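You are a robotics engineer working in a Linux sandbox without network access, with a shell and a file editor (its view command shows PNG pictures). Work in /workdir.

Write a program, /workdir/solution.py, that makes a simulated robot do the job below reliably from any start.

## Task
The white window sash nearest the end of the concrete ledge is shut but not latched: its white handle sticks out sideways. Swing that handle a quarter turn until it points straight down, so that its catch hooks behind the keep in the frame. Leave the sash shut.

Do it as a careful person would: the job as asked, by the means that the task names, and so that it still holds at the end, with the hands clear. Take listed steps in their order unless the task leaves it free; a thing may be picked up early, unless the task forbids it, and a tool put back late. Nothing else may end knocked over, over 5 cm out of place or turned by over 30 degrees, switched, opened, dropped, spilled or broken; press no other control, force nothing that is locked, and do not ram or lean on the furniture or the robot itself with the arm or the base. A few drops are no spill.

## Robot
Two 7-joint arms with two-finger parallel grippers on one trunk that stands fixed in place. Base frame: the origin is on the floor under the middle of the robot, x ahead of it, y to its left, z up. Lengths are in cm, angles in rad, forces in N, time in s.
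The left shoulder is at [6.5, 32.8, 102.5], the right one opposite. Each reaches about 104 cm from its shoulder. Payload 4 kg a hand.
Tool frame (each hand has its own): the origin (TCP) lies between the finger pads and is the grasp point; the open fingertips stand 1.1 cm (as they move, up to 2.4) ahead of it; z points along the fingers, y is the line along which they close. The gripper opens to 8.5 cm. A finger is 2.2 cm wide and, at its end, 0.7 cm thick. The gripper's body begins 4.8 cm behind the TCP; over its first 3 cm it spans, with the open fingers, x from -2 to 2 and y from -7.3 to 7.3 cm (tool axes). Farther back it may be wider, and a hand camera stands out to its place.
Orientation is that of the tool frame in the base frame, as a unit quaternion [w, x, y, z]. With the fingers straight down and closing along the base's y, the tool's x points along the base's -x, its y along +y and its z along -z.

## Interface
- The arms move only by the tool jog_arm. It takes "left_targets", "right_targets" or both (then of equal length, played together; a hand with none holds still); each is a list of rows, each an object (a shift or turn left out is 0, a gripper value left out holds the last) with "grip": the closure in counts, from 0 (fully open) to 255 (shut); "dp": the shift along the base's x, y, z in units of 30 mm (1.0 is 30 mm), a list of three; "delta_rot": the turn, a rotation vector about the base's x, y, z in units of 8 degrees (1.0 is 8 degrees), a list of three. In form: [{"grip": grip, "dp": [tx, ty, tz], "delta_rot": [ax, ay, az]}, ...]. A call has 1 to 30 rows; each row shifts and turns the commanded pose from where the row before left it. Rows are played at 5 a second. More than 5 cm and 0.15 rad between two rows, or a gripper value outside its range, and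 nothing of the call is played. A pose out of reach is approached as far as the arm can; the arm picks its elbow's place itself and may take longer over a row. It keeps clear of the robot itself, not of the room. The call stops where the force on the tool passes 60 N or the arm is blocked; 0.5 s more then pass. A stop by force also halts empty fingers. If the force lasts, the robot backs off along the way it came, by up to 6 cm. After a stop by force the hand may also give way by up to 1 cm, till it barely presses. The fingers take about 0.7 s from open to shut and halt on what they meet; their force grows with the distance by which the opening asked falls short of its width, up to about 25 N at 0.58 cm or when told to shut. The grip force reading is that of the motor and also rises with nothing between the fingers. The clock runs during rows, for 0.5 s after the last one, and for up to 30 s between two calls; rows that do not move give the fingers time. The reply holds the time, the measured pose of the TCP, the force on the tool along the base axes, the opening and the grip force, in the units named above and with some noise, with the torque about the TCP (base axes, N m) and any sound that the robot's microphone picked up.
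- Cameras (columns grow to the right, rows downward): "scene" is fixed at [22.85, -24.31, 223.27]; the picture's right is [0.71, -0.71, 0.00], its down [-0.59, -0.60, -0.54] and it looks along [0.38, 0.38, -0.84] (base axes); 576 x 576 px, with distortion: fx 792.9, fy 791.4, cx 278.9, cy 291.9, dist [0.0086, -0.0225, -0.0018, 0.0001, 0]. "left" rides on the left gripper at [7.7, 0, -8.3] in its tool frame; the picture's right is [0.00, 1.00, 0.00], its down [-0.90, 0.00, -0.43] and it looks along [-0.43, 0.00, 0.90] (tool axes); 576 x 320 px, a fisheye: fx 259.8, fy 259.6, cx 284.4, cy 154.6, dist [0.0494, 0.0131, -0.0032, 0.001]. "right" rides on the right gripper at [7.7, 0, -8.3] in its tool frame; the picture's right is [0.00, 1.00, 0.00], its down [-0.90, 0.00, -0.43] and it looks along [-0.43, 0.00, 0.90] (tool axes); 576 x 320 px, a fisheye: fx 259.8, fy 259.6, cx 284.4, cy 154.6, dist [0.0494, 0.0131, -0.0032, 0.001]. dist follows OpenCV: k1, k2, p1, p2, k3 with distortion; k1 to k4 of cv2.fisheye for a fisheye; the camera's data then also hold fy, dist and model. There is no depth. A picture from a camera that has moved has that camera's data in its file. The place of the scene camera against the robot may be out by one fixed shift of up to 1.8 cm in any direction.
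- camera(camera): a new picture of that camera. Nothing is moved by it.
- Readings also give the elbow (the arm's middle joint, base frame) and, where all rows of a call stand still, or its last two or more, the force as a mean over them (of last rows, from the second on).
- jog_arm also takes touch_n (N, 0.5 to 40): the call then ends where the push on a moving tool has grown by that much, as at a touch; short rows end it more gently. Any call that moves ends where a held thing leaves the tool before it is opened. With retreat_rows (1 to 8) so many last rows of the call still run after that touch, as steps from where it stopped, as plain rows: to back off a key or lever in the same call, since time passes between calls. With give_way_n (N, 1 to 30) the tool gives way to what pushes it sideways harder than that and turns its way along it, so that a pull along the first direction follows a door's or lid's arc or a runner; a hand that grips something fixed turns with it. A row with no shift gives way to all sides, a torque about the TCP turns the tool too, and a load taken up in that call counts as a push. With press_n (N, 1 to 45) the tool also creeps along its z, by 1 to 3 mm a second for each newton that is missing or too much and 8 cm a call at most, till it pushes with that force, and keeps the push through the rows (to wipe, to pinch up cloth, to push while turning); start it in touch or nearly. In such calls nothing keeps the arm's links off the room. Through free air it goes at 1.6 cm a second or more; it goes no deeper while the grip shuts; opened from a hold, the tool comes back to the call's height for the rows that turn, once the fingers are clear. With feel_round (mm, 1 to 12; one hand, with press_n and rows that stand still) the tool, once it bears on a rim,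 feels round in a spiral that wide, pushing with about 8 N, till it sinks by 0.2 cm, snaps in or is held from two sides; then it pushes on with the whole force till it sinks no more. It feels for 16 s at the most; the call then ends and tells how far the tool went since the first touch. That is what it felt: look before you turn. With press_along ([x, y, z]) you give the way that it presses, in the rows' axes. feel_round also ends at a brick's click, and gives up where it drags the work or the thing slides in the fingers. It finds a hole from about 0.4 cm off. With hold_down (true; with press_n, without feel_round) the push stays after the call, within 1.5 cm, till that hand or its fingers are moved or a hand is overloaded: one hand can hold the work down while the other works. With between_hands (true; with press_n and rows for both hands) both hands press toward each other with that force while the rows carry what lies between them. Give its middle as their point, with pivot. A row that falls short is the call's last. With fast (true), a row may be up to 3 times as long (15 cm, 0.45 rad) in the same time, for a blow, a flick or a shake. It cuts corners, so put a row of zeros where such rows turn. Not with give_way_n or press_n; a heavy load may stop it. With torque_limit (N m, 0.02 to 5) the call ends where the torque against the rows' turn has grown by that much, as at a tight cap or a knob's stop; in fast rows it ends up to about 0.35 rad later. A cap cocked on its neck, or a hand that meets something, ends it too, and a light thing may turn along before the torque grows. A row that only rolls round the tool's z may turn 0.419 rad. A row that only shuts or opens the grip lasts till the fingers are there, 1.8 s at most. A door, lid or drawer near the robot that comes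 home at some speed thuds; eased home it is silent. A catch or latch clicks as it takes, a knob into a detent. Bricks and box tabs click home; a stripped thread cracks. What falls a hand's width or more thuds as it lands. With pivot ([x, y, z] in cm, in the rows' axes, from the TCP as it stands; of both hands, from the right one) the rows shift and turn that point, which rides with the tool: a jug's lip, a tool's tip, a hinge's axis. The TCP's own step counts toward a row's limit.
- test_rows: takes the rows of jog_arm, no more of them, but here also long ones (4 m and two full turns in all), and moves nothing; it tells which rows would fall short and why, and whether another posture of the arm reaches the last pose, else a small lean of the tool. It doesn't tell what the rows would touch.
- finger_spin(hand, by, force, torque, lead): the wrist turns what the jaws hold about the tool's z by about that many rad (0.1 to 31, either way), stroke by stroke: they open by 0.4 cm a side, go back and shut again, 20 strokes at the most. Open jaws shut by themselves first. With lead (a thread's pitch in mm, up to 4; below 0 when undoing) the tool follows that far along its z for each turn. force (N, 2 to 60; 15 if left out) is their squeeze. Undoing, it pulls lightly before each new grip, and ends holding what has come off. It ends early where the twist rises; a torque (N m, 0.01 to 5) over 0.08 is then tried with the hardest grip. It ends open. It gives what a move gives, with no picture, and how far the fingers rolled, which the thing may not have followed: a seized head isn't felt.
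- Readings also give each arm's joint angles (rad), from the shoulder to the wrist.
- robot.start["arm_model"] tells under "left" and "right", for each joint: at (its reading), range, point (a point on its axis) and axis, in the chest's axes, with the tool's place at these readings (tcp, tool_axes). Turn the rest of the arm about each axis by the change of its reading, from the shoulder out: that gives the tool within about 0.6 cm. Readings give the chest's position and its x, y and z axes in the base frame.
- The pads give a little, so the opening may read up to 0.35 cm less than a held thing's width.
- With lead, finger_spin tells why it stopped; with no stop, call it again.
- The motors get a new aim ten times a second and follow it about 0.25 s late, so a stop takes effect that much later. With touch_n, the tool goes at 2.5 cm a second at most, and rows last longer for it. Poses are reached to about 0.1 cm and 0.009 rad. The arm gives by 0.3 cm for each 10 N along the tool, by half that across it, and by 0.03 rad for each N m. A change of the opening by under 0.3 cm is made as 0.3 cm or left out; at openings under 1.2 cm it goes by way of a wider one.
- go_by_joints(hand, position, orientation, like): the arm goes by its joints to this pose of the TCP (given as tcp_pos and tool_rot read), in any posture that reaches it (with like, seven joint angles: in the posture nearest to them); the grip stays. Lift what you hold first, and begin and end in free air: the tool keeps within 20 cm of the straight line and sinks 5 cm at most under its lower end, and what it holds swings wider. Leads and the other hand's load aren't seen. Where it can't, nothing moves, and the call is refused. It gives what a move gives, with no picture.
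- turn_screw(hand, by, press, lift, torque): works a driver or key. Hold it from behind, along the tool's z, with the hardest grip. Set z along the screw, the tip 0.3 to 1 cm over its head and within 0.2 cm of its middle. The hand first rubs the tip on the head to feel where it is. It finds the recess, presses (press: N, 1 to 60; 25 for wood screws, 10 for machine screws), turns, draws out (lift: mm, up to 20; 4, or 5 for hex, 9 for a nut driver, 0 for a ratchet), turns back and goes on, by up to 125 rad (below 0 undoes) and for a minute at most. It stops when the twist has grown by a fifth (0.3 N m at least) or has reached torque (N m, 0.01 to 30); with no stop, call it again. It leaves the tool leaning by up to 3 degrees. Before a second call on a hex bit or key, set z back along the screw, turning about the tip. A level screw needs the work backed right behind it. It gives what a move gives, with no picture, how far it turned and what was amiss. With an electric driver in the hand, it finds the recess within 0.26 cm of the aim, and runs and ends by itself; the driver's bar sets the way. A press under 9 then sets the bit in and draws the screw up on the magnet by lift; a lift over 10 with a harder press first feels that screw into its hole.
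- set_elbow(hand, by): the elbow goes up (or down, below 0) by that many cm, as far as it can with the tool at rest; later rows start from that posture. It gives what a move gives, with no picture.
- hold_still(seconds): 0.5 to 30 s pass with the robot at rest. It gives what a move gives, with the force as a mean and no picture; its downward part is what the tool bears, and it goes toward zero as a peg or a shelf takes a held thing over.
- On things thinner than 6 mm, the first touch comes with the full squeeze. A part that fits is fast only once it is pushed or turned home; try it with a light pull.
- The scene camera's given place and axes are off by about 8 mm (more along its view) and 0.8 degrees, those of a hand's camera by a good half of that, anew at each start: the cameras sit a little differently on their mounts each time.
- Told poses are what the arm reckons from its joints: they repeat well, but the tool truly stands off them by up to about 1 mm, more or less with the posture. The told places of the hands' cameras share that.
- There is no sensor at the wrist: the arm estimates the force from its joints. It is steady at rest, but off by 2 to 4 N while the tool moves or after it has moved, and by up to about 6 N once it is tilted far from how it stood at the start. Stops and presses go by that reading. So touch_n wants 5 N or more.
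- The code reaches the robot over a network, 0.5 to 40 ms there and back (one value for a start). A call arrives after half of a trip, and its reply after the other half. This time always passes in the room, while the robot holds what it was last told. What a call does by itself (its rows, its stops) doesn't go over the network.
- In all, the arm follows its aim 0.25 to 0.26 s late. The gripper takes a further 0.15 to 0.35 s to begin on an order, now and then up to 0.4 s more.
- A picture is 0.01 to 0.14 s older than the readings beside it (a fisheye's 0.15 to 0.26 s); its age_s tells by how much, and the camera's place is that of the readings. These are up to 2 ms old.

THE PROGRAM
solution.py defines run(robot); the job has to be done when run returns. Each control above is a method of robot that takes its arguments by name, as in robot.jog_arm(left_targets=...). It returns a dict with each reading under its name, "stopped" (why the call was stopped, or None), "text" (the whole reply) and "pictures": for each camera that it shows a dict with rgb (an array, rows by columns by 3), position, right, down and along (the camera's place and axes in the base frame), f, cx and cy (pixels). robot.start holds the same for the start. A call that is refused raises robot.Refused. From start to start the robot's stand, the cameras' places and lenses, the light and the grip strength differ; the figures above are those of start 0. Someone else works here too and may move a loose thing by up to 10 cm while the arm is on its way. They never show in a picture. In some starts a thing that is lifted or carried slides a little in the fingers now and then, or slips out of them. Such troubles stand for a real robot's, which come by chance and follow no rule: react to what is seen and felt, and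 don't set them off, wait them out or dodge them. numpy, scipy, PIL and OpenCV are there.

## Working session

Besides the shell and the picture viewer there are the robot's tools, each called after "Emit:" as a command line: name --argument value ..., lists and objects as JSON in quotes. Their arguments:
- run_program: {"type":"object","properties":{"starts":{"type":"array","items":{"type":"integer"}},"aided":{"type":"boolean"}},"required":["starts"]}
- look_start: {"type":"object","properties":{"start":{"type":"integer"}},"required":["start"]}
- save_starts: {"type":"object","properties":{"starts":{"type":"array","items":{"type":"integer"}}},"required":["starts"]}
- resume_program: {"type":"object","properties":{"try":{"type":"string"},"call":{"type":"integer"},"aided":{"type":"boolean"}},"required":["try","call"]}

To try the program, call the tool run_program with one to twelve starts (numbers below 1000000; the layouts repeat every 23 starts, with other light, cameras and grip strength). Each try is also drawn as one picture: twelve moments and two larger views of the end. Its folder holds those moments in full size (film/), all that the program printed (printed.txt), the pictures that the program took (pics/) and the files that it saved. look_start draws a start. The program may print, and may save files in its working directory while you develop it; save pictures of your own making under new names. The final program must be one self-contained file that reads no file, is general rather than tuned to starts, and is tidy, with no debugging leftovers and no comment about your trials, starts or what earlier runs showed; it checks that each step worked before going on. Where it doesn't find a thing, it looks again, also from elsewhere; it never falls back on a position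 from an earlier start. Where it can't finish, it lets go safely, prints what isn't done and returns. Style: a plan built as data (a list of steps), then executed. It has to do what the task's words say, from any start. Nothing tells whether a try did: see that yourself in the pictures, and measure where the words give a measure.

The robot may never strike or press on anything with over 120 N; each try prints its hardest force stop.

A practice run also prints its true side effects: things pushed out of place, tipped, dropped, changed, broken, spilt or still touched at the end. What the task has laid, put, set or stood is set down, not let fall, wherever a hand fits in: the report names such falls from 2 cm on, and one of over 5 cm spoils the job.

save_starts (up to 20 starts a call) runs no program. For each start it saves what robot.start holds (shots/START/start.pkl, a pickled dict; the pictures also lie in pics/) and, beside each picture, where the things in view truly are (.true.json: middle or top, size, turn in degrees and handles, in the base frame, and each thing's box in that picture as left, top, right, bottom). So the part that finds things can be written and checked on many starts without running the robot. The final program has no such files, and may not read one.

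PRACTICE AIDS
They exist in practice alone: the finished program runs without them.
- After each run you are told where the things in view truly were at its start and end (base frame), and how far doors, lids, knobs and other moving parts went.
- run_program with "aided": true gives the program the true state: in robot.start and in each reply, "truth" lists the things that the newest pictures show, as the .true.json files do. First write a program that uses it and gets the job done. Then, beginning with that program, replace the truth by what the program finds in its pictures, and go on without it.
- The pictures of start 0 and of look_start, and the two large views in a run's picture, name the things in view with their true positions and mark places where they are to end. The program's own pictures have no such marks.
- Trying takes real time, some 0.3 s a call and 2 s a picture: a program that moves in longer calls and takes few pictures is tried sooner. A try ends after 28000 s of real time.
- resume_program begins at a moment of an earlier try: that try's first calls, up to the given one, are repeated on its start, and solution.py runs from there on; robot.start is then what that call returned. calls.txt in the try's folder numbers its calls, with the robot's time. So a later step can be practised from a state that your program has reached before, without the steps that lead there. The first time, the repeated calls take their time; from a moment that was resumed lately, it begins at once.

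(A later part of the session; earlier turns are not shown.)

View /workdir/pics/a.png

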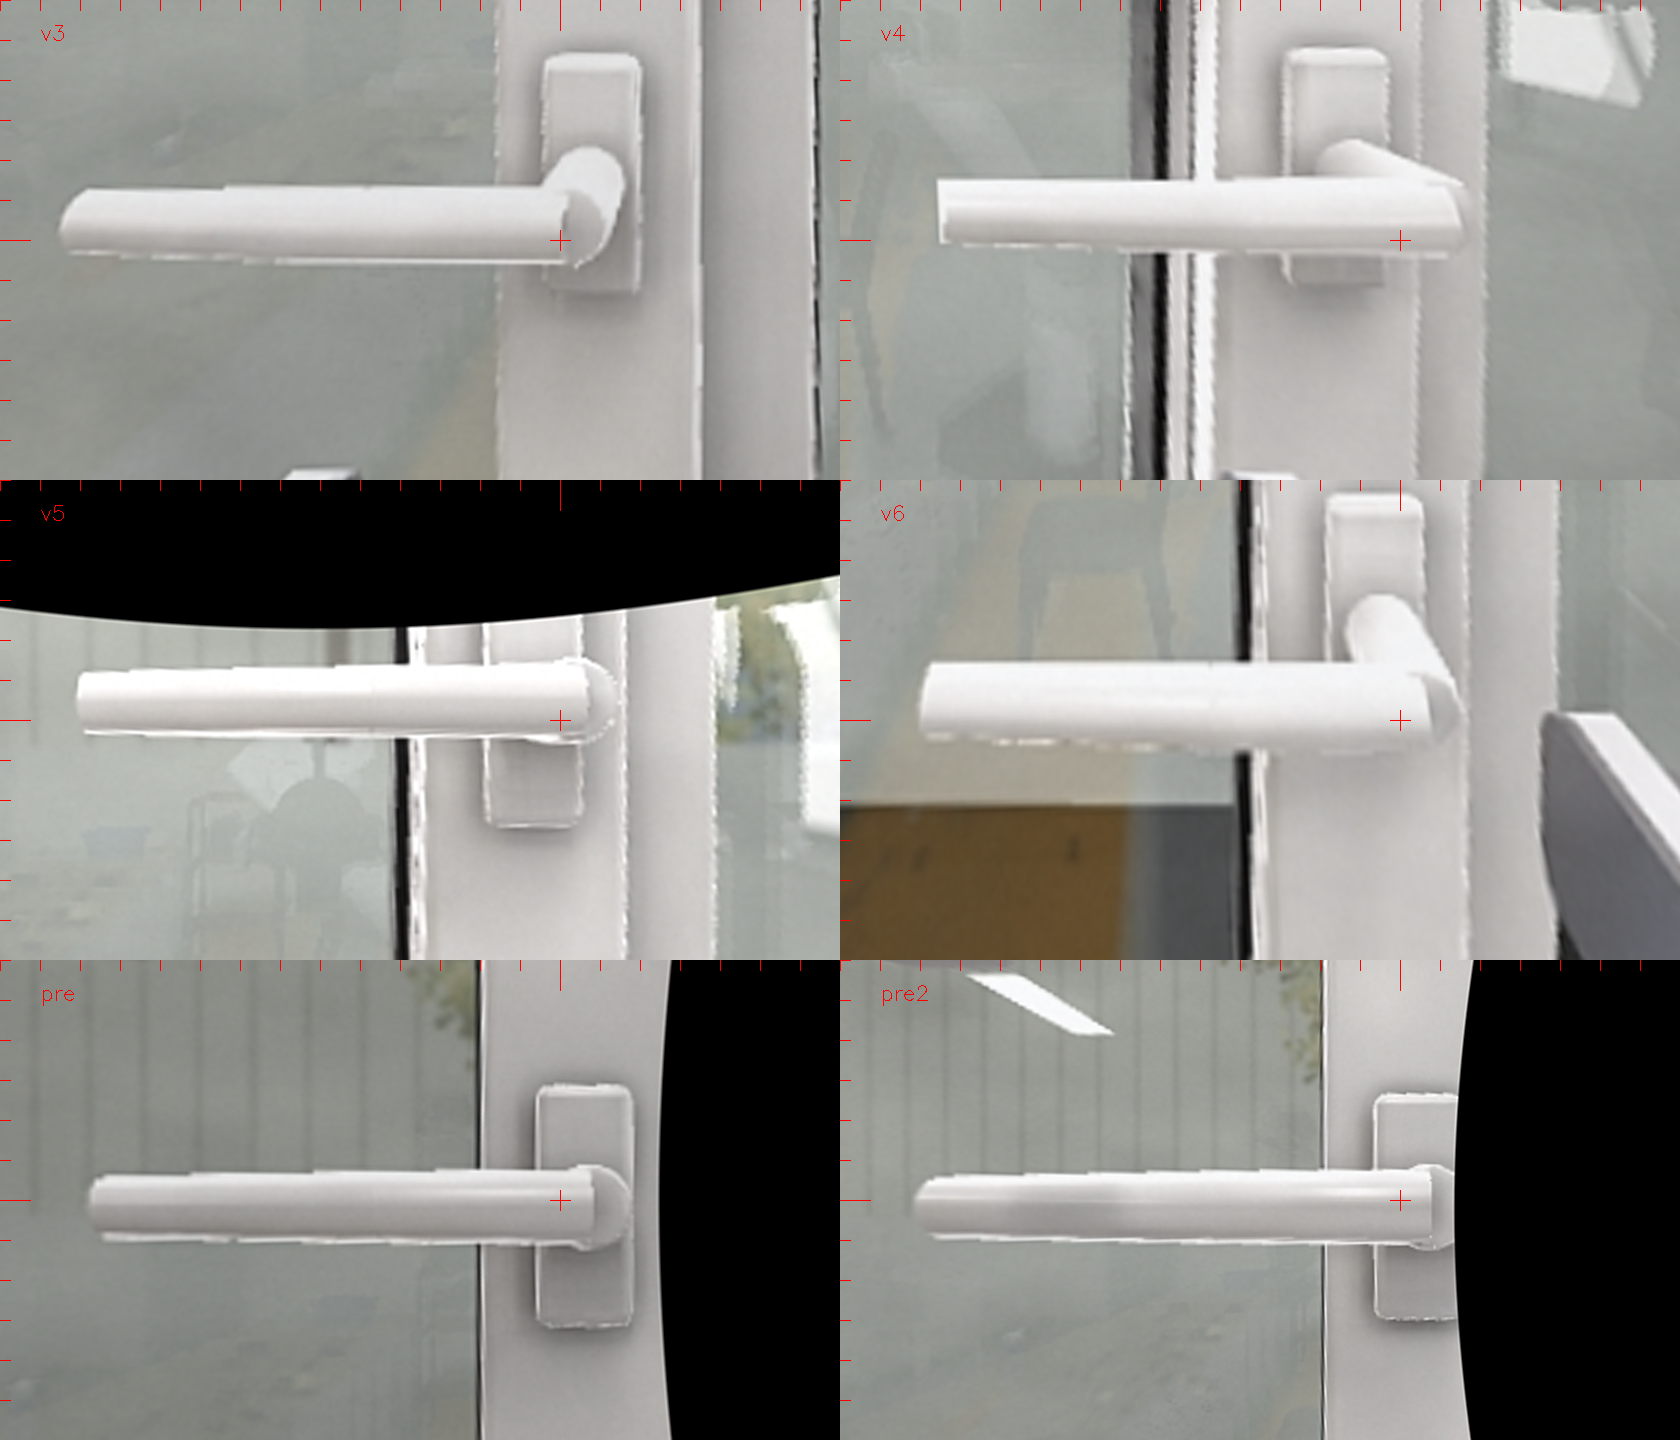

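```bash
cd /workdir; sed -n 20,30p runs/003_start0/calls.txt; cp solution.py dev/explore1.py; cat > solution.py <<'EOF'
import numpy as np
from scipy.spatial.transform import Rotation as Rot
UP=np.array([0,0,1.])
def pose(r,h='left'):
    q=r[h+'_tool_rot']
    return np.array(r[h+'_tcp_pos']),Rot.from_quat([q[1],q[2],q[3],q[0]]).as_matrix()
def fr(x,z): return np.c_[x,np.cross(z,x),z]
def run(robot):
    piv=np.array([70.6,-9.0,138.8]);n=np.array([1,-1,0])/2**.5;u=np.cross(UP,n)
    def show(r,tag):
        p,R=pose(r);d=p-piv;a=np.arctan2(-d[2],d@u);rad=np.cos(a)*u-np.sin(a)*UP;tan=np.cross(-n,rad)
        F=np.array(r['left_contact_force']);T=np.array(r['left_wrist_torque'])
        now=[t['now'] for t in r.get('truth',[])]
        known=('time','left_','right_','chest','left joints')
        print(tag,r['time'],r['stopped'],'ang %.1f roll %.1f r %.2f d %.2f'%(np.degrees(a),np.degrees(np.arctan2(R[2,0],-R[:,0]@u)),np.hypot(d[2],d@u),d@n),'Ft %.1f Fr %.1f Fn %.1f Tn %.2f'%(F@tan,F@rad,F@n,T@n),'w',r['left_gripper_width'],r['left_grasp_force'],now,[l for l in r['text'].split('\n') if not l.startswith(known)])
    def arc(a0,a1,k):
        P=lambda a:Rot.from_rotvec(-n*np.radians(a)).apply(8*u)
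        A=np.linspace(a0,a1,k+1)
        return [{'dp':list((P(b)-P(a))/3),'delta_rot':list(-n*(b-a)/8)} for a,b in zip(A,A[1:])]
    show(robot.start,'start')
    show(robot.hold_still(seconds=1),'still')
    show(robot.jog_arm(left_targets=[{'dp':list(n*0.2/3)}]),'push2mm')
    show(robot.hold_still(seconds=1),'still')
    show(robot.jog_arm(left_targets=arc(0,40,10)),'40')
    show(robot.hold_still(seconds=1),'still')
    show(robot.jog_arm(left_targets=[{}]*3),'zero')
    show(robot.jog_arm(left_targets=[{}]*3),'zero')
    show(robot.jog_arm(left_targets=arc(40,80,10)),'80')
    for a in range(80,106,2):
        r=robot.jog_arm(left_targets=arc(a,a+2,1)+[{}]*2);show(r,str(a+2))
        if np.linalg.norm(r['left_contact_force'])>42: break
    show(robot.jog_arm(left_targets=[{'grip':0}]),'open')
    show(robot.hold_still(seconds=1),'still')
    show(robot.jog_arm(left_targets=[{'dp':list(-n)}]*4),'out')
EOF
```

```text
20 22.7 s jog_arm
21 22.7 s camera
22 25.9 s jog_arm
23 25.9 s camera
24 28.1 s jog_arm
25 28.1 s camera
26 29.2 s jog_arm
27 30.6 s jog_arm
28 31.6 s jog_arm
29 32.8 s jog_arm
30 34.0 s jog_arm
```

Emit:
resume_program --try "runs/003_start0" --call 24 --aided true

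```text
start 0: the program ran to its end; ended at 60 s after 24 calls; force stops 0; side effects: none; picture: runs/004_start0/film.png
truly, at the start (base frame, cm): left window handle middle [71.1, -3.6, 138.8], turned to 90.0 degrees (shut 0.0, open 90.0)
truly, at the end (base frame, cm): left window handle middle [68.2, -6.6, 134.7], turned to 0.0 degrees (shut 0.0, open 90.0); left window sash middle [91.4, 6.0, 148.5], turned to 0.0 degrees (shut 0.0, open 80.0)
truly, parts that move: left window handle turns from 0 (shut) to 90 (open) degrees: 90 at the start, -0 to 90 on the way, 0 at the end; left window sash turns from 0 (shut) to 80 (open) degrees: 0 at the start, 0 to 0 on the way, 0 at the end
8 None ang -0.4 roll 0.0 r 8.00 d -4.33 Ft -1.7 Fr -0.2 Fn -3.6 Tn -0.31 w 1.63 24.3 [89.9, -0.0] []
40 34.3 None ang 34.5 roll 38.8 r 7.93 d -4.33 Ft -8.9 Fr 0.7 Fn -2.3 Tn 0.35 w 1.84 24.9 [55.8, -0.0] []
still 35.9 None ang 35.0 roll 38.8 r 7.95 d -4.32 Ft -8.0 Fr 0.6 Fn -2.6 Tn 0.49 w 1.81 25.0 [55.4, -0.0] []
zero 37.0 None ang 35.1 roll 38.7 r 7.96 d -4.33 Ft -7.6 Fr 0.5 Fn -2.6 Tn 0.53 w 1.81 24.5 [55.2, -0.0] []
zero 38.1 None ang 35.3 roll 38.7 r 7.96 d -4.33 Ft -7.4 Fr 0.6 Fn -2.8 Tn 0.58 w 1.81 25.0 [55.1, -0.0] []
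80 40.6 None ang 73.3 roll 78.7 r 7.98 d -4.33 Ft -7.7 Fr -0.4 Fn -2.2 Tn 0.57 w 1.92 24.3 [17.8, -0.0] []
82 41.7 None ang 75.4 roll 80.7 r 8.02 d -4.33 Ft -7.6 Fr -0.7 Fn -3.9 Tn 0.38 w 1.92 24.8 [15.8, -0.0] []
84 42.8 None ang 77.3 roll 82.7 r 7.98 d -4.34 Ft -8.4 Fr 0.9 Fn -3.3 Tn 0.56 w 1.92 24.7 [13.9, -0.0] []
86 43.9 None ang 79.1 roll 84.6 r 7.99 d -4.32 Ft -6.9 Fr -0.9 Fn -4.0 Tn 0.51 w 1.92 24.7 [11.9, -0.0] []
88 45.0 None ang 81.2 roll 86.8 r 7.98 d -4.32 Ft -7.3 Fr -0.8 Fn -5.6 Tn 0.41 w 1.92 24.5 [10.0, -0.0] []
90 46.1 None ang 83.0 roll 88.7 r 7.99 d -4.32 Ft -8.9 Fr -0.4 Fn -4.5 Tn 0.35 w 1.92 24.8 [8.2, -0.0] []
92 47.2 None ang 84.6 roll 90.5 r 8.01 d -4.31 Ft -8.8 Fr 1.2 Fn -3.5 Tn 0.47 w 1.96 24.7 [6.8, -0.0] []
94 48.3 None ang 86.7 roll 93.0 r 8.02 d -4.33 Ft -8.2 Fr -0.1 Fn -5.8 Tn 0.23 w 1.96 25.3 [4.5, -0.0] []
96 49.4 None ang 88.7 roll 95.0 r 8.03 d -4.31 Ft -7.5 Fr 0.2 Fn -5.5 Tn 0.44 w 1.96 24.3 [2.6, -0.0] []
98 50.5 None ang 90.7 roll 97.0 r 7.98 d -4.31 Ft -7.8 Fr 0.2 Fn -4.8 Tn 0.26 w 1.96 25.1 [0.6, -0.0] []
100 51.6 None ang 91.4 roll 98.9 r 7.99 d -4.31 Ft -10.6 Fr 0.6 Fn -4.9 Tn 0.47 w 1.99 24.6 [-0.0, -0.0] []
102 52.8 None ang 91.3 roll 100.8 r 7.96 d -4.30 Ft -12.1 Fr -0.7 Fn -5.2 Tn 0.69 w 2.07 24.9 [-0.0, -0.0] []
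104 53.9 None ang 91.4 roll 102.7 r 7.92 d -4.29 Ft -13.1 Fr 0.7 Fn -3.6 Tn 0.42 w 2.2 25.1 [-0.0, -0.0] []
106 55.0 None ang 91.4 roll 104.1 r 7.89 d -4.29 Ft -14.8 Fr 1.1 Fn -4.7 Tn 0.71 w 2.24 24.8 [-0.0, -0.0] []
open 57.3 None ang 91.3 roll 103.4 r 7.96 d -4.28 Ft 1.4 Fr 3.7 Fn -0.1 Tn -0.18 w 8.51 0.1 [0.0, 0.0] ["left hand out of reach, approached as far as the arm can: row 1 (row 1: the arm can't take that pose from this posture; short by 0.0 cm and 0.052 rad)"]
still 58.8 None ang 91.3 roll 103.4 r 7.96 d -4.29 Ft 1.4 Fr 3.7 Fn -0.1 Tn -0.19 w 8.51 0.0 [0.0, 0.0] []
out 60.1 None ang 106.4 roll 103.3 r 8.06 d -16.19 Ft 1.3 Fr 3.1 Fn -0.6 Tn -0.18 w 8.51 0.1 [0.0, 0.0] []
```

```bash
cd /workdir; cat runs/$(ls runs | tail -1)/printed.txt
```

```text
start 28.1 None ang -0.4 roll 0.0 r 8.00 d -4.34 Ft -2.1 Fr -0.1 Fn 1.2 Tn -0.19 w 1.63 24.9 [90.0, 0.0] []
still 29.6 None ang -0.4 roll 0.0 r 8.00 d -4.34 Ft -2.6 Fr 0.7 Fn 1.6 Tn -0.25 w 1.63 25.1 [90.0, 0.0] []
push2mm 30.3 None ang -0.4 roll 0.0 r 8.00 d -4.34 Ft -2.1 Fr -0.1 Fn -3.7 Tn -0.25 w 1.63 24.5 [90.0, -0.0] []
still 31.8 None ang -0.4 roll 0.0 r 8.00 d -4.33 Ft -1.7 Fr -0.2 Fn -3.6 Tn -0.31 w 1.63 24.3 [89.9, -0.0] []
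40 34.3 None ang 34.5 roll 38.8 r 7.93 d -4.33 Ft -8.9 Fr 0.7 Fn -2.3 Tn 0.35 w 1.84 24.9 [55.8, -0.0] []
still 35.9 None ang 35.0 roll 38.8 r 7.95 d -4.32 Ft -8.0 Fr 0.6 Fn -2.6 Tn 0.49 w 1.81 25.0 [55.4, -0.0] []
zero 37.0 None ang 35.1 roll 38.7 r 7.96 d -4.33 Ft -7.6 Fr 0.5 Fn -2.6 Tn 0.53 w 1.81 24.5 [55.2, -0.0] []
zero 38.1 None ang 35.3 roll 38.7 r 7.96 d -4.33 Ft -7.4 Fr 0.6 Fn -2.8 Tn 0.58 w 1.81 25.0 [55.1, -0.0] []
80 40.6 None ang 73.3 roll 78.7 r 7.98 d -4.33 Ft -7.7 Fr -0.4 Fn -2.2 Tn 0.57 w 1.92 24.3 [17.8, -0.0] []
82 41.7 None ang 75.4 roll 80.7 r 8.02 d -4.33 Ft -7.6 Fr -0.7 Fn -3.9 Tn 0.38 w 1.92 24.8 [15.8, -0.0] []
84 42.8 None ang 77.3 roll 82.7 r 7.98 d -4.34 Ft -8.4 Fr 0.9 Fn -3.3 Tn 0.56 w 1.92 24.7 [13.9, -0.0] []
86 43.9 None ang 79.1 roll 84.6 r 7.99 d -4.32 Ft -6.9 Fr -0.9 Fn -4.0 Tn 0.51 w 1.92 24.7 [11.9, -0.0] []
88 45.0 None ang 81.2 roll 86.8 r 7.98 d -4.32 Ft -7.3 Fr -0.8 Fn -5.6 Tn 0.41 w 1.92 24.5 [10.0, -0.0] []
90 46.1 None ang 83.0 roll 88.7 r 7.99 d -4.32 Ft -8.9 Fr -0.4 Fn -4.5 Tn 0.35 w 1.92 24.8 [8.2, -0.0] []
92 47.2 None ang 84.6 roll 90.5 r 8.01 d -4.31 Ft -8.8 Fr 1.2 Fn -3.5 Tn 0.47 w 1.96 24.7 [6.8, -0.0] []
94 48.3 None ang 86.7 roll 93.0 r 8.02 d -4.33 Ft -8.2 Fr -0.1 Fn -5.8 Tn 0.23 w 1.96 25.3 [4.5, -0.0] []
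96 49.4 None ang 88.7 roll 95.0 r 8.03 d -4.31 Ft -7.5 Fr 0.2 Fn -5.5 Tn 0.44 w 1.96 24.3 [2.6, -0.0] []
98 50.5 None ang 90.7 roll 97.0 r 7.98 d -4.31 Ft -7.8 Fr 0.2 Fn -4.8 Tn 0.26 w 1.96 25.1 [0.6, -0.0] []
100 51.6 None ang 91.4 roll 98.9 r 7.99 d -4.31 Ft -10.6 Fr 0.6 Fn -4.9 Tn 0.47 w 1.99 24.6 [-0.0, -0.0] []
102 52.8 None ang 91.3 roll 100.8 r 7.96 d -4.30 Ft -12.1 Fr -0.7 Fn -5.2 Tn 0.69 w 2.07 24.9 [-0.0, -0.0] []
104 53.9 None ang 91.4 roll 102.7 r 7.92 d -4.29 Ft -13.1 Fr 0.7 Fn -3.6 Tn 0.42 w 2.2 25.1 [-0.0, -0.0] []
106 55.0 None ang 91.4 roll 104.1 r 7.89 d -4.29 Ft -14.8 Fr 1.1 Fn -4.7 Tn 0.71 w 2.24 24.8 [-0.0, -0.0] []
open 57.3 None ang 91.3 roll 103.4 r 7.96 d -4.28 Ft 1.4 Fr 3.7 Fn -0.1 Tn -0.18 w 8.51 0.1 [0.0, 0.0] ["left hand out of reach, approached as far as the arm can: row 1 (row 1: the arm can't take that pose from this posture; short by 0.0 cm and 0.052 rad)"]
still 58.8 None ang 91.3 roll 103.4 r 7.96 d -4.29 Ft 1.4 Fr 3.7 Fn -0.1 Tn -0.19 w 8.51 0.0 [0.0, 0.0] []
out 60.1 None ang 106.4 roll 103.3 r 8.06 d -16.19 Ft 1.3 Fr 3.1 Fn -0.6 Tn -0.18 w 8.51 0.1 [0.0, 0.0] []
```

```bash
cd /workdir; cat > solution.py <<'EOF'
import pickle
import numpy as np
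from scipy.spatial.transform import Rotation as Rot
UP=np.array([0,0,1.])
def pose(r,h='left'):
    q=r[h+'_tool_rot']
    return np.array(r[h+'_tcp_pos']),Rot.from_quat([q[1],q[2],q[3],q[0]]).as_matrix()
def fr(x,z): return np.c_[x,np.cross(z,x),z]
def run(robot):
    st={'r':robot.start};st['aim']=pose(robot.start)
    shots=[]
    t=robot.start['truth'][0]
    piv=np.array(t['pivot']);n=np.array(t['axis']);n/=np.linalg.norm(n);u=np.cross(UP,n)
    def polar(r):
        p,R=pose(r);d=p-piv;a=np.arctan2(-d[2],d@u);rad=np.cos(a)*u-np.sin(a)*UP;tan=np.cross(-n,rad)
        return a,rad,tan
    def show(r,tag):
        p,R=pose(r);d=p-piv;a,rad,tan=polar(r)
        F=np.array(r['left_contact_force']);T=np.array(r['left_wrist_torque'])
        now=[t['now'] for t in r.get('truth',[])]
        known=('time','left_','right_','chest','left joints')
        print(tag,r['time'],r['stopped'],'ang %.1f roll %.1f tilt %.1f r %.2f d %.2f'%(np.degrees(a),np.degrees(np.arctan2(R[2,0],-R[:,0]@u)),np.degrees(np.arccos(min(1,R[:,2]@n))),np.hypot(d[2],d@u),d@n),'Ft %.1f Fr %.1f Fn %.1f Tn %.2f'%(F@tan,F@rad,F@n,T@n),'w',r['left_gripper_width'],now,'lead %.2f'%((st['aim'][0]-p)@tan),r['left_joint angles'][4:],[l for l in r['text'].split('\n') if not l.startswith(known)])
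    def go(p,R,tag='',step=4.0,turn=0.13,rest=0,**kw):
        p0,R0=st['aim']
        w=Rot.from_matrix(R@R0.T).as_rotvec();d=np.array(p)-p0
        k=int(max(1,np.ceil(np.linalg.norm(d)/step),np.ceil(np.linalg.norm(w)/turn)))
        rows=[{'dp':list(d/k/3),'delta_rot':list(np.degrees(w)/k/8)}]*k+[{}]*rest
        r=robot.jog_arm(left_targets=rows,**kw);st['r']=r;st['aim']=(np.array(p),R);show(r,tag)
        return r
    def snap(tag):
        r=robot.camera(camera='left')
        shots.append((tag,r['pictures']['left'],pose(r)))
    home=st['aim'][0]
    rng=np.random.default_rng(int(robot.start['pictures']['scene']['position'][0]*100))
    tilt=Rot.from_rotvec(-u*np.radians(15)).as_matrix()
    go(home+20*UP+4*n,fr(-u,n),'a')
    for k,(a,c) in enumerate([(0,20),(-12,27),(0,34)]):
        go(home+c*UP+a*u+4*n,tilt@fr(UP,n),f's{k}',rest=2);snap(f's{k}')
    e=rng.normal(0,0.5,3)
    for k,(x,a,c) in enumerate([(UP,13,2),(UP,-1,0),(-u,6,5),(-u,6,-5)]):
        go(piv+e+a*u-15*n+c*UP,fr(x,n),f'c{k}',rest=2);snap(f'c{k}')
    G=9.5
    go(piv+G*u-11*n,fr(-u,n),'pre')
    go(piv+G*u-4.3*n,fr(-u,n),'in',touch_n=8)
    r=robot.jog_arm(left_targets=[{'grip':255}]);st['r']=r;show(r,'grip')
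    stall=0
    for k in range(30):
        a,rad,tan=polar(st['r']);p,R=pose(st['r'])
        lead=(st['aim'][0]-p)@tan
        step=np.radians(np.clip(90-np.degrees(a),3,10))
        Rk=Rot.from_rotvec(-n*min(a+step,np.pi/2)).as_matrix()
        Rp=Rot.from_rotvec(-n*(a+step)).as_matrix()
        r=go(piv+Rp@(G*u-4.1*n-lead*UP),Rk@fr(-u,n),f'turn{k}',step=0.5,rest=2)
        if polar(r)[0]-a<np.radians(0.7) and a>np.radians(80): stall+=1
        if stall==2: break
    p,R=pose(st['r'])
    go(p,R,'relax',step=0.5,rest=2)
    r=robot.jog_arm(left_targets=[{'grip':0}]);st['r']=r;show(r,'open')
    go(piv-G*UP-15*n,fr(UP,n),'out')
    for k,(a,c) in enumerate([(0,-3),(-8,-3),(-17,-3),(8,-3)]):
        go(piv+a*u-15*n+c*UP,fr(UP,n),f'e{k}',rest=2);snap(f'e{k}')
    pickle.dump((t,shots),open('shots.pkl','wb'))
    pickle.dump(robot.start['pictures'],open('startpics.pkl','wb'))
EOF
cp solution.py dev/explore2.py
```

```text
(no output)
```

Emit:
run_program --starts '[1,2,3,4,5,6,7,8,9,10,11,12]' --aided true

```text
start 1: the program crashed; ended at 5 s after 3 calls; force stops 0; side effects: none; picture: runs/005_start1/film.png
truly, at the start (base frame, cm): left window handle middle [78.2, 3.4, 138.8], turned to 90.0 degrees (shut 0.0, open 90.0)
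truly, at the end (base frame, cm): left window handle middle [78.2, 3.4, 138.8], turned to 90.0 degrees (shut 0.0, open 90.0)
truly, parts that move: left window handle turns from 0 (shut) to 90 (open) degrees: 90 at the start, 90 to 90 on the way, 90 at the end
a 3.3 None ang 121.1 roll -0.2 tilt 0.1 r 6.77 d -49.62 Ft -0.5 Fr -1.8 Fn 1.7 Tn -0.16 w 8.53 [90.0] lead -0.08 [-1.531, 1.969, -2.756] []
s0 4.7 None ang 120.8 roll 20.8 tilt 3.9 r 6.81 d -49.67 Ft -0.2 Fr -2.2 Fn 2.3 Tn -0.16 w 8.53 [90.0] lead -0.04 [-1.538, 1.944, -3.065] ['left hand out of reach, approached as far as the arm can: row 4 (row 4: joint 7 at its end (1 is at the shoulder); short by 0.0 cm and 0.122 rad)']
Traceback (most recent call last):
  File "solution.py", line 38, in run
    go(home+c*UP+a*u+4*n,tilt@fr(UP,n),f's{k}',rest=2);snap(f's{k}')
                                                       ~~~~^^^^^^^^^
  File "solution.py", line 32, in snap
    shots.append((tag,r['pictures']['left'],pose(r)))
                                            ~~~~^^^
  File "solution.py", line 6, in pose
    q=r[h+'_tool_rot']
      ~^^^^^^^^^^^^^^^
KeyError: 'left_tool_rot'

start 2: the program crashed; ended at 7 s after 3 calls; force stops 0; side effects: none; picture: runs/005_start2/film.png
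truly, at the start (base frame, cm): left window handle middle [74.7, -0.1, 138.8], turned to 90.0 degrees (shut 0.0, open 90.0)
truly, at the end (base frame, cm): left window handle middle [74.7, -0.1, 138.8], turned to 90.0 degrees (shut 0.0, open 90.0); right window handle middle [24.3, -50.5, 134.7], turned to 0.0 degrees (shut 0.0, open 90.0)
truly, parts that move: left window handle turns from 0 (shut) to 90 (open) degrees: 90 at the start, 90 to 90 on the way, 90 at the end; right window handle turns from 0 (shut) to 90 (open) degrees: 0 at the start, 0 to 0 on the way, 0 at the end
a 3.3 None ang 75.2 roll -0.1 tilt 0.2 r 5.97 d -49.73 Ft 1.0 Fr 3.8 Fn -1.1 Tn -0.26 w 8.53 [90.0] lead -0.04 [0.3, 0.443, 1.927] []
s0 6.8 None ang 75.3 roll 90.0 tilt 14.9 r 6.06 d -49.63 Ft -0.7 Fr 1.5 Fn 0.6 Tn -0.21 w 8.53 [90.0] lead -0.05 [-0.38, 0.063, 1.169] []
Traceback (most recent call last):
  File "solution.py", line 38, in run
    go(home+c*UP+a*u+4*n,tilt@fr(UP,n),f's{k}',rest=2);snap(f's{k}')
                                                       ~~~~^^^^^^^^^
  File "solution.py", line 32, in snap
    shots.append((tag,r['pictures']['left'],pose(r)))
                                            ~~~~^^^
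  File "solution.py", line 6, in pose
    q=r[h+'_tool_rot']
      ~^^^^^^^^^^^^^^^
KeyError: 'left_tool_rot'

start 3: the program crashed; ended at 7 s after 3 calls; force stops 0; side effects: none; picture: runs/005_start3/film.png
truly, at the start (base frame, cm): left window handle middle [71.1, -3.6, 138.8], turned to 90.0 degrees (shut 0.0, open 90.0)
truly, at the end (base frame, cm): left window handle middle [71.1, -3.6, 138.8], turned to 90.0 degrees (shut 0.0, open 90.0); right window handle middle [20.7, -54.0, 134.7], turned to 0.0 degrees (shut 0.0, open 90.0)
truly, parts that move: left window handle turns from 0 (shut) to 90 (open) degrees: 90 at the start, 90 to 90 on the way, 90 at the end; right window handle turns from 0 (shut) to 90 (open) degrees: 0 at the start, 0 to 0 on the way, 0 at the end
a 3.3 None ang 41.3 roll 0.0 tilt 0.1 r 8.78 d -49.59 Ft -0.2 Fr 1.5 Fn -0.4 Tn -0.16 w 8.51 [90.0] lead 0.03 [0.297, 0.443, 1.932] []
s0 6.8 None ang 41.4 roll 90.1 tilt 14.9 r 8.81 d -49.61 Ft -1.5 Fr 1.8 Fn 0.5 Tn -0.10 w 8.51 [90.0] lead 0.00 [-0.384, 0.079, 1.176] []
Traceback (most recent call last):
  File "solution.py", line 38, in run
    go(home+c*UP+a*u+4*n,tilt@fr(UP,n),f's{k}',rest=2);snap(f's{k}')
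                                                       ~~~~^^^^^^^^^
  File "solution.py", line 32, in snap
    shots.append((tag,r['pictures']['left'],pose(r)))
                                            ~~~~^^^
  File "solution.py", line 6, in pose
    q=r[h+'_tool_rot']
      ~^^^^^^^^^^^^^^^
KeyError: 'left_tool_rot'

start 4: the program crashed; ended at 5 s after 3 calls; force stops 0; side effects: none; picture: runs/005_start4/film.png
truly, at the start (base frame, cm): left window handle middle [78.2, 3.4, 138.8], turned to 90.0 degrees (shut 0.0, open 90.0)
truly, at the end (base frame, cm): left window handle middle [78.2, 3.4, 138.8], turned to 90.0 degrees (shut 0.0, open 90.0)
truly, parts that move: left window handle turns from 0 (shut) to 90 (open) degrees: 90 at the start, 90 to 90 on the way, 90 at the end
a 3.3 None ang 120.6 roll 0.1 tilt 0.3 r 6.79 d -49.69 Ft 0.7 Fr 1.3 Fn 0.6 Tn -0.11 w 8.52 [90.0] lead -0.04 [-1.534, 1.97, -2.758] []
s0 4.7 None ang 120.8 roll 20.6 tilt 4.1 r 6.84 d -49.60 Ft 1.0 Fr 2.6 Fn 0.9 Tn -0.06 w 8.52 [90.0] lead -0.05 [-1.539, 1.943, -3.058] ['left hand out of reach, approached as far as the arm can: row 4 (row 4: joint 7 at its end (1 is at the shoulder); short by 0.0 cm and 0.122 rad)']
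Traceback (most recent call last):
  File "solution.py", line 38, in run
    go(home+c*UP+a*u+4*n,tilt@fr(UP,n),f's{k}',rest=2);snap(f's{k}')
                                                       ~~~~^^^^^^^^^
  File "solution.py", line 32, in snap
    shots.append((tag,r['pictures']['left'],pose(r)))
                                            ~~~~^^^
  File "solution.py", line 6, in pose
    q=r[h+'_tool_rot']
      ~^^^^^^^^^^^^^^^
KeyError: 'left_tool_rot'

start 5: the program crashed; ended at 7 s after 3 calls; force stops 0; side effects: none; picture: runs/005_start5/film.png
truly, at the start (base frame, cm): left window handle middle [74.7, -0.1, 138.8], turned to 90.0 degrees (shut 0.0, open 90.0)
truly, at the end (base frame, cm): left window handle middle [74.7, -0.1, 138.8], turned to 90.0 degrees (shut 0.0, open 90.0); right window handle middle [24.3, -50.5, 134.7], turned to 0.0 degrees (shut 0.0, open 90.0)
truly, parts that move: left window handle turns from 0 (shut) to 90 (open) degrees: 90 at the start, 90 to 90 on the way, 90 at the end; right window handle turns from 0 (shut) to 90 (open) degrees: 0 at the start, 0 to 0 on the way, 0 at the end
a 3.4 None ang 75.4 roll 0.3 tilt 0.0 r 5.98 d -49.79 Ft 0.5 Fr 0.3 Fn 1.0 Tn 0.06 w 8.52 [90.0] lead 0.02 [0.295, 0.443, 1.929] []
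s0 7.0 None ang 75.2 roll 90.0 tilt 15.1 r 6.07 d -49.76 Ft 1.2 Fr 0.3 Fn 0.8 Tn 0.09 w 8.52 [90.0] lead 0.04 [-0.38, 0.075, 1.176] []
Traceback (most recent call last):
  File "solution.py", line 38, in run
    go(home+c*UP+a*u+4*n,tilt@fr(UP,n),f's{k}',rest=2);snap(f's{k}')
                                                       ~~~~^^^^^^^^^
  File "solution.py", line 32, in snap
    shots.append((tag,r['pictures']['left'],pose(r)))
                                            ~~~~^^^
  File "solution.py", line 6, in pose
    q=r[h+'_tool_rot']
      ~^^^^^^^^^^^^^^^
KeyError: 'left_tool_rot'

start 6: the program crashed; ended at 7 s after 3 calls; force stops 0; side effects: none; picture: runs/005_start6/film.png
truly, at the start (base frame, cm): left window handle middle [71.1, -3.6, 138.8], turned to 90.0 degrees (shut 0.0, open 90.0)
truly, at the end (base frame, cm): left window handle middle [71.1, -3.6, 138.8], turned to 90.0 degrees (shut 0.0, open 90.0); right window handle middle [20.7, -54.0, 134.7], turned to 0.0 degrees (shut 0.0, open 90.0)
truly, parts that move: left window handle turns from 0 (shut) to 90 (open) degrees: 90 at the start, 90 to 90 on the way, 90 at the end; right window handle turns from 0 (shut) to 90 (open) degrees: 0 at the start, 0 to 0 on the way, 0 at the end
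a 3.3 None ang 41.3 roll 0.0 tilt 0.3 r 8.83 d -49.62 Ft 0.7 Fr 2.7 Fn 1.6 Tn -0.35 w 8.51 [90.0] lead 0.05 [0.298, 0.436, 1.929] []
s0 6.9 None ang 41.5 roll 90.0 tilt 14.9 r 8.86 d -49.65 Ft 2.3 Fr 1.8 Fn 1.3 Tn -0.50 w 8.51 [90.0] lead 0.02 [-0.382, 0.072, 1.176] []
Traceback (most recent call last):
  File "solution.py", line 38, in run
    go(home+c*UP+a*u+4*n,tilt@fr(UP,n),f's{k}',rest=2);snap(f's{k}')
                                                       ~~~~^^^^^^^^^
  File "solution.py", line 32, in snap
    shots.append((tag,r['pictures']['left'],pose(r)))
                                            ~~~~^^^
  File "solution.py", line 6, in pose
    q=r[h+'_tool_rot']
      ~^^^^^^^^^^^^^^^
KeyError: 'left_tool_rot'

start 7: the program crashed; ended at 5 s after 3 calls; force stops 0; side effects: none; picture: runs/005_start7/film.png
truly, at the start (base frame, cm): left window handle middle [78.2, 3.4, 138.8], turned to 90.0 degrees (shut 0.0, open 90.0)
truly, at the end (base frame, cm): left window handle middle [78.2, 3.4, 138.8], turned to 90.0 degrees (shut 0.0, open 90.0)
truly, parts that move: left window handle turns from 0 (shut) to 90 (open) degrees: 90 at the start, 90 to 90 on the way, 90 at the end
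a 3.3 None ang 120.4 roll -0.1 tilt 0.4 r 6.76 d -49.67 Ft -1.0 Fr -1.0 Fn -0.4 Tn -0.06 w 8.53 [90.0] lead -0.01 [-1.536, 1.972, -2.758] []
s0 4.7 None ang 120.2 roll 20.7 tilt 3.8 r 6.85 d -49.66 Ft -0.6 Fr -1.5 Fn 0.0 Tn -0.06 w 8.53 [90.0] lead 0.01 [-1.538, 1.944, -3.063] ['left hand out of reach, approached as far as the arm can: row 4 (row 4: joint 7 at its end (1 is at the shoulder); short by 0.0 cm and 0.122 rad)']
Traceback (most recent call last):
  File "solution.py", line 38, in run
    go(home+c*UP+a*u+4*n,tilt@fr(UP,n),f's{k}',rest=2);snap(f's{k}')
                                                       ~~~~^^^^^^^^^
  File "solution.py", line 32, in snap
    shots.append((tag,r['pictures']['left'],pose(r)))
                                            ~~~~^^^
  File "solution.py", line 6, in pose
    q=r[h+'_tool_rot']
      ~^^^^^^^^^^^^^^^
KeyError: 'left_tool_rot'

start 8: the program crashed; ended at 7 s after 3 calls; force stops 0; side effects: none; picture: runs/005_start8/film.png
truly, at the start (base frame, cm): left window handle middle [74.7, -0.1, 138.8], turned to 90.0 degrees (shut 0.0, open 90.0)
truly, at the end (base frame, cm): left window handle middle [74.7, -0.1, 138.8], turned to 90.0 degrees (shut 0.0, open 90.0); right window handle middle [24.3, -50.5, 134.7], turned to 0.0 degrees (shut 0.0, open 90.0)
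truly, parts that move: left window handle turns from 0 (shut) to 90 (open) degrees: 90 at the start, 90 to 90 on the way, 90 at the end; right window handle turns from 0 (shut) to 90 (open) degrees: 0 at the start, 0 to 0 on the way, 0 at the end
a 3.5 None ang 74.9 roll 0.1 tilt 0.1 r 6.01 d -49.70 Ft -1.2 Fr 0.4 Fn 1.0 Tn -0.24 w 8.53 [90.0] lead 0.00 [0.298, 0.443, 1.925] []
s0 7.0 None ang 74.9 roll 89.9 tilt 15.1 r 6.02 d -49.66 Ft -4.8 Fr 0.8 Fn 0.3 Tn -0.07 w 8.53 [90.0] lead -0.00 [-0.377, 0.066, 1.175] []
Traceback (most recent call last):
  File "solution.py", line 38, in run
    go(home+c*UP+a*u+4*n,tilt@fr(UP,n),f's{k}',rest=2);snap(f's{k}')
                                                       ~~~~^^^^^^^^^
  File "solution.py", line 32, in snap
    shots.append((tag,r['pictures']['left'],pose(r)))
                                            ~~~~^^^
  File "solution.py", line 6, in pose
    q=r[h+'_tool_rot']
      ~^^^^^^^^^^^^^^^
KeyError: 'left_tool_rot'

start 9: the program crashed; ended at 5 s after 3 calls; force stops 0; side effects: none; picture: runs/005_start9/film.png
truly, at the start (base frame, cm): left window handle middle [78.2, 3.4, 138.8], turned to 90.0 degrees (shut 0.0, open 90.0)
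truly, at the end (base frame, cm): left window handle middle [78.2, 3.4, 138.8], turned to 90.0 degrees (shut 0.0, open 90.0)
truly, parts that move: left window handle turns from 0 (shut) to 90 (open) degrees: 90 at the start, 90 to 90 on the way, 90 at the end
a 3.3 None ang 120.5 roll 0.3 tilt 0.2 r 6.78 d -49.59 Ft -2.4 Fr 0.2 Fn -4.0 Tn 0.33 w 8.51 [90.0] lead -0.01 [-1.531, 1.967, -2.761] []
s0 4.6 None ang 120.3 roll 20.6 tilt 4.1 r 6.83 d -49.65 Ft -1.6 Fr -0.2 Fn -6.0 Tn 0.18 w 8.51 [90.0] lead 0.02 [-1.536, 1.941, -3.06] ['left hand out of reach, approached as far as the arm can: row 4 (row 4: joint 7 at its end (1 is at the shoulder); short by 0.0 cm and 0.122 rad)']
Traceback (most recent call last):
  File "solution.py", line 38, in run
    go(home+c*UP+a*u+4*n,tilt@fr(UP,n),f's{k}',rest=2);snap(f's{k}')
                                                       ~~~~^^^^^^^^^
  File "solution.py", line 32, in snap
    shots.append((tag,r['pictures']['left'],pose(r)))
                                            ~~~~^^^
  File "solution.py", line 6, in pose
    q=r[h+'_tool_rot']
      ~^^^^^^^^^^^^^^^
KeyError: 'left_tool_rot'

start 10: the program crashed; ended at 7 s after 3 calls; force stops 0; side effects: none; picture: runs/005_start10/film.png
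truly, at the start (base frame, cm): left window handle middle [74.7, -0.1, 138.8], turned to 90.0 degrees (shut 0.0, open 90.0)
truly, at the end (base frame, cm): left window handle middle [74.7, -0.1, 138.8], turned to 90.0 degrees (shut 0.0, open 90.0); right window handle middle [24.3, -50.5, 134.7], turned to 0.0 degrees (shut 0.0, open 90.0)
truly, parts that move: left window handle turns from 0 (shut) to 90 (open) degrees: 90 at the start, 90 to 90 on the way, 90 at the end; right window handle turns from 0 (shut) to 90 (open) degrees: 0 at the start, 0 to 0 on the way, 0 at the end
a 3.3 None ang 75.2 roll 0.2 tilt 0.3 r 6.05 d -49.66 Ft 0.3 Fr 1.0 Fn -0.7 Tn -0.11 w 8.53 [90.0] lead -0.08 [0.293, 0.443, 1.93] []
s0 6.8 None ang 74.0 roll 89.8 tilt 15.0 r 6.05 d -49.71 Ft 0.4 Fr 1.0 Fn -0.9 Tn -0.13 w 8.53 [90.0] lead 0.05 [-0.379, 0.077, 1.182] []
Traceback (most recent call last):
  File "solution.py", line 38, in run
    go(home+c*UP+a*u+4*n,tilt@fr(UP,n),f's{k}',rest=2);snap(f's{k}')
                                                       ~~~~^^^^^^^^^
  File "solution.py", line 32, in snap
    shots.append((tag,r['pictures']['left'],pose(r)))
                                            ~~~~^^^
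  File "solution.py", line 6, in pose
    q=r[h+'_tool_rot']
      ~^^^^^^^^^^^^^^^
KeyError: 'left_tool_rot'

start 11: the program crashed; ended at 5 s after 3 calls; force stops 0; side effects: none; picture: runs/005_start11/film.png
truly, at the start (base frame, cm): left window handle middle [78.2, 3.4, 138.8], turned to 90.0 degrees (shut 0.0, open 90.0)
truly, at the end (base frame, cm): left window handle middle [78.2, 3.4, 138.8], turned to 90.0 degrees (shut 0.0, open 90.0)
truly, parts that move: left window handle turns from 0 (shut) to 90 (open) degrees: 90 at the start, 90 to 90 on the way, 90 at the end
a 3.3 None ang 120.4 roll -0.1 tilt 0.1 r 6.70 d -49.62 Ft -0.7 Fr 0.2 Fn -0.1 Tn -0.09 w 8.51 [90.0] lead 0.02 [-1.534, 1.967, -2.758] []
s0 4.6 None ang 120.2 roll 20.5 tilt 3.9 r 6.81 d -49.61 Ft 0.2 Fr -2.1 Fn -1.3 Tn -0.01 w 8.51 [90.0] lead 0.05 [-1.539, 1.941, -3.061] ['left hand out of reach, approached as far as the arm can: row 4 (row 4: joint 7 at its end (1 is at the shoulder); short by 0.0 cm and 0.122 rad)']
Traceback (most recent call last):
  File "solution.py", line 38, in run
    go(home+c*UP+a*u+4*n,tilt@fr(UP,n),f's{k}',rest=2);snap(f's{k}')
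                                                       ~~~~^^^^^^^^^
  File "solution.py", line 32, in snap
    shots.append((tag,r['pictures']['left'],pose(r)))
                                            ~~~~^^^
  File "solution.py", line 6, in pose
    q=r[h+'_tool_rot']
      ~^^^^^^^^^^^^^^^
KeyError: 'left_tool_rot'

start 12: the program crashed; ended at 7 s after 3 calls; force stops 0; side effects: none; picture: runs/005_start12/film.png
truly, at the start (base frame, cm): left window handle middle [74.7, -0.1, 138.8], turned to 90.0 degrees (shut 0.0, open 90.0)
truly, at the end (base frame, cm): left window handle middle [74.7, -0.1, 138.8], turned to 90.0 degrees (shut 0.0, open 90.0); right window handle middle [24.3, -50.5, 134.7], turned to 0.0 degrees (shut 0.0, open 90.0)
truly, parts that move: left window handle turns from 0 (shut) to 90 (open) degrees: 90 at the start, 90 to 90 on the way, 90 at the end; right window handle turns from 0 (shut) to 90 (open) degrees: 0 at the start, 0 to 0 on the way, 0 at the end
a 3.4 None ang 75.4 roll -0.0 tilt 0.1 r 6.02 d -49.65 Ft -0.4 Fr 2.1 Fn -2.6 Tn 0.34 w 8.52 [90.0] lead -0.04 [0.3, 0.436, 1.929] []
s0 6.9 None ang 75.1 roll 90.0 tilt 14.8 r 6.09 d -49.67 Ft -1.3 Fr 2.4 Fn -2.1 Tn 0.27 w 8.52 [90.0] lead -0.01 [-0.379, 0.075, 1.171] []
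Traceback (most recent call last):
  File "solution.py", line 38, in run
    go(home+c*UP+a*u+4*n,tilt@fr(UP,n),f's{k}',rest=2);snap(f's{k}')
                                                       ~~~~^^^^^^^^^
  File "solution.py", line 32, in snap
    shots.append((tag,r['pictures']['left'],pose(r)))
                                            ~~~~^^^
  File "solution.py", line 6, in pose
    q=r[h+'_tool_rot']
      ~^^^^^^^^^^^^^^^
KeyError: 'left_tool_rot'
```

```bash
cd /workdir; python3 -c "
import pickle,json,numpy as np
for s in range(40):
    d=pickle.load(open(f'shots/{s}/start.pkl','rb'))
    if s<8 or s>30: print(s,d['left_joint angles'],d['left_elbow'],d['right_joint angles'],d['right_elbow'])
    if s in (0,1): print(d['arm_model']['left'])
" | cut -c1-900
```

```text
0 [1.906, -0.579, 1.161, 1.62, 0.538, 1.749, 2.435] [14.31, 54.0, 137.99] [1.517, 0.241, 1.895, 1.623, -0.229, 1.597, -2.761] [7.98, -22.42, 143.21]
{'at': [1.90573, -0.57927, 1.16117, 1.61897, 0.53721, 1.74865, 2.43456], 'range': [[-3.05433, 3.05433], [-2.19911, 2.19911], [-3.05433, 3.05433], [0.03491, 2.53073], [-3.05433, 3.05433], [-2.04204, 2.04204], [-3.05433, 3.05433]], 'point': [[6.0, 33.0, -12.84], [6.51, 32.82, 0.0], [10.89, 43.49, 17.61], [14.28, 53.99, 35.53], [29.45, 40.26, 39.55], [37.36, 33.46, 41.43], [37.37, 33.46, 24.69]], 'axis': [[0.0, 0.0, -1.0], [0.9444, -0.3287, 0.0], [0.1799, 0.5169, 0.8369], [0.6284, 0.5941, -0.5021], [0.7472, -0.6404, 0.1775], [0.6505, 0.7595, 0.0018], [0.0017, 0.0009, -1.0]], 'slides': [False, False, False, False, False, False, False], 'tcp': [37.4, 33.48, 10.48], 'tool_axes': [[-1.0, 0.0012, -0.0017], [0.0012, 1.0, 0.0009], [0.0017, 0.0009, -1.0]]}
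1 [-1.888, -0.325, -1.388, 1.567, -0.319, 1.632, -2.651] [9.41, 19.39, 142.21] [1.52, 0.241, 1.895, 1.623, -0.229, 1.595, -2.761] [7.91, -22.39, 143.21]
{'at': [-1.88845, -0.32446, -1.38823, 1.56783, -0.31974, 1.63223, -2.65203], 'range': [[-3.05433, 3.05433], [-2.19911, 2.19911], [-3.05433, 3.05433], [0.03491, 2.53073], [-3.05433, 3.05433], [-2.04204, 2.04204], [-3.05433, 3.05433]], 'point': [[6.0, 33.0, -12.84], [5.49, 32.83, 0.0], [6.98, 26.26, 19.94], [9.37, 19.36, 39.68], [28.02, 28.62, 40.75], [37.36, 33.58, 41.39], [37.36, 33.56, 24.64]], 'axis': [[0.0, 0.0, -1.0], [-0.95, -0.3123, 0.0], [0.0996, -0.3028, 0.9478], [-0.4636, 0.8288, 0.3135], [0.8807, 0.4697, 0.0607], [-0.4706, 0.8824, -0.0002], [-0.0006, -0.0006, -1.0]], 'slides': [False, False, False, False, False, False, False], 'tcp': [37.35, 33.55, 10.44], 'tool_axes': [[-1.0, -0.0003, 0.0006], [-0.0003, 1.0, -0.0006], [-0.0006, -0.0006, -1.0]]}
2 [1.904, -0.583, 1.161, 1.618, 0.536, 1.749, 2.435] [14.32, 54.1, 137.9] [1.517, 0.236, 1.895, 1.623, -0.229, 1.595, -2.763] [7.9, -22.7, 143.3]
3 [1.904, -0.579, 1.162, 1.62, 0.538, 1.749, 2.435] [14.21, 54.0, 138.01] [1.517, 0.241, 1.895, 1.621, -0.229, 1.597, -2.761] [7.9, -22.49, 143.21]
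4 [-1.888, -0.325, -1.388, 1.567, -0.319, 1.632, -2.651] [9.42, 19.4, 142.21] [1.518, 0.241, 1.895, 1.621, -0.227, 1.597, -2.761] [7.9, -22.39, 143.2]
5 [1.904, -0.581, 1.161, 1.618, 0.534, 1.752, 2.436] [14.29, 53.99, 138.0] [1.517, 0.241, 1.897, 1.623, -0.227, 1.597, -2.763] [8.01, -22.4, 143.19]
6 [1.904, -0.579, 1.161, 1.62, 0.538, 1.749, 2.435] [14.19, 53.99, 138.0] [1.517, 0.241, 1.895, 1.623, -0.229, 1.595, -2.761] [7.89, -22.49, 143.19]
7 [-1.888, -0.325, -1.388, 1.567, -0.318, 1.632, -2.653] [9.41, 19.3, 142.2] [1.517, 0.241, 1.895, 1.621, -0.229, 1.597, -2.761] [7.88, -22.52, 143.19]
31 [1.902, -0.579, 1.161, 1.62, 0.536, 1.749, 2.435] [14.2, 54.0, 138.0] [1.517, 0.241, 1.895, 1.623, -0.229, 1.597, -2.761] [7.9, -22.51, 143.21]
32 [-1.888, -0.325, -1.389, 1.567, -0.319, 1.632, -2.651] [9.41, 19.41, 142.2] [1.517, 0.241, 1.895, 1.621, -0.229, 1.595, -2.761] [7.9, -22.52, 143.19]
33 [1.906, -0.578, 1.162, 1.618, 0.538, 1.749, 2.433] [14.29, 54.0, 137.99] [1.518, 0.243, 1.895, 1.621, -0.225, 1.597, -2.763] [7.92, -22.41, 143.2]
34 [-1.888, -0.325, -1.388, 1.567, -0.319, 1.632, -2.651] [9.4, 19.39, 142.2] [1.518, 0.241, 1.895, 1.623, -0.229, 1.597, -2.761] [7.9, -22.5, 143.22]
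35 [1.904, -0.581, 1.161, 1.618, 0.536, 1.749, 2.435] [14.3, 54.01, 138.02] [1.518, 0.241, 1.894, 1.621, -0.227, 1.597, -2.761] [7.9, -22.5, 143.2]
36 [-1.888, -0.325, -1.389, 1.567, -0.319, 1.632, -2.651] [9.41, 19.39, 142.21] [1.517, 0.241, 1.894, 1.623, -0.229, 1.597, -2.761] [7.89, -22.5, 143.2]
37 [1.904, -0.581, 1.161, 1.62, 0.536, 1.749, 2.435] [14.29, 53.99, 138.0] [1.518, 0.241, 1.895, 1.621, -0.229, 1.597, -2.761] [7.91, -22.4, 143.18]
38 [1.904, -0.581, 1.159, 1.618, 0.536, 1.749, 2.435] [14.3, 54.09, 138.01] [1.518, 0.241, 1.895, 1.621, -0.229, 1.597, -2.761] [7.89, -22.49, 143.19]
39 [1.904, -0.581, 1.162, 1.62, 0.536, 1.749, 2.435] [14.2, 54.1, 138.01] [1.518, 0.241, 1.895, 1.621, -0.229, 1.597, -2.761] [7.9, -22.51, 143.19]
```

```bash
cd /workdir; python3 - <<'EOF'
s=open('solution.py').read()
s=s.replace("r['pictures']['left'],pose(r)))","r['pictures']['left'],pose(st['r'])))")
s=s.replace("""    go(home+20*UP+4*n,fr(-u,n),'a')
""","""    like=np.array([1.2,-0.9,0.85,2.0,-0.4,0.4,1.1])
    if robot.start['left_joint angles'][2]<0: like[:3]=like[0]-np.pi,-like[1],like[2]-np.pi
    q=Rot.from_matrix(fr(UP,n)).as_quat()
    st['aim']=(home+20*UP+4*n,fr(UP,n))
    r=st['r']=robot.go_by_joints(hand='left',position=list(st['aim'][0]),orientation=[q[3],q[0],q[1],q[2]],like=list(like));show(r,'joints');print(r['left_joint angles'],r['left_elbow'])
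""")
s=s.replace("print(tag,r['time']","print(tag,r['time']").replace("    pickle.dump((t,shots)","    print('x'*2000)\n    pickle.dump((t,shots)") if False else s
s=s.replace("def run(robot):\n","def run(robot):\n    log=open('log.txt','w')\n    def print(*a): log.write(' '.join(map(str,a))+'\\n');log.flush()\n")
open('solution.py','w').write(s)
EOF
cp solution.py dev/explore2.py
```

```text
(no output)
```

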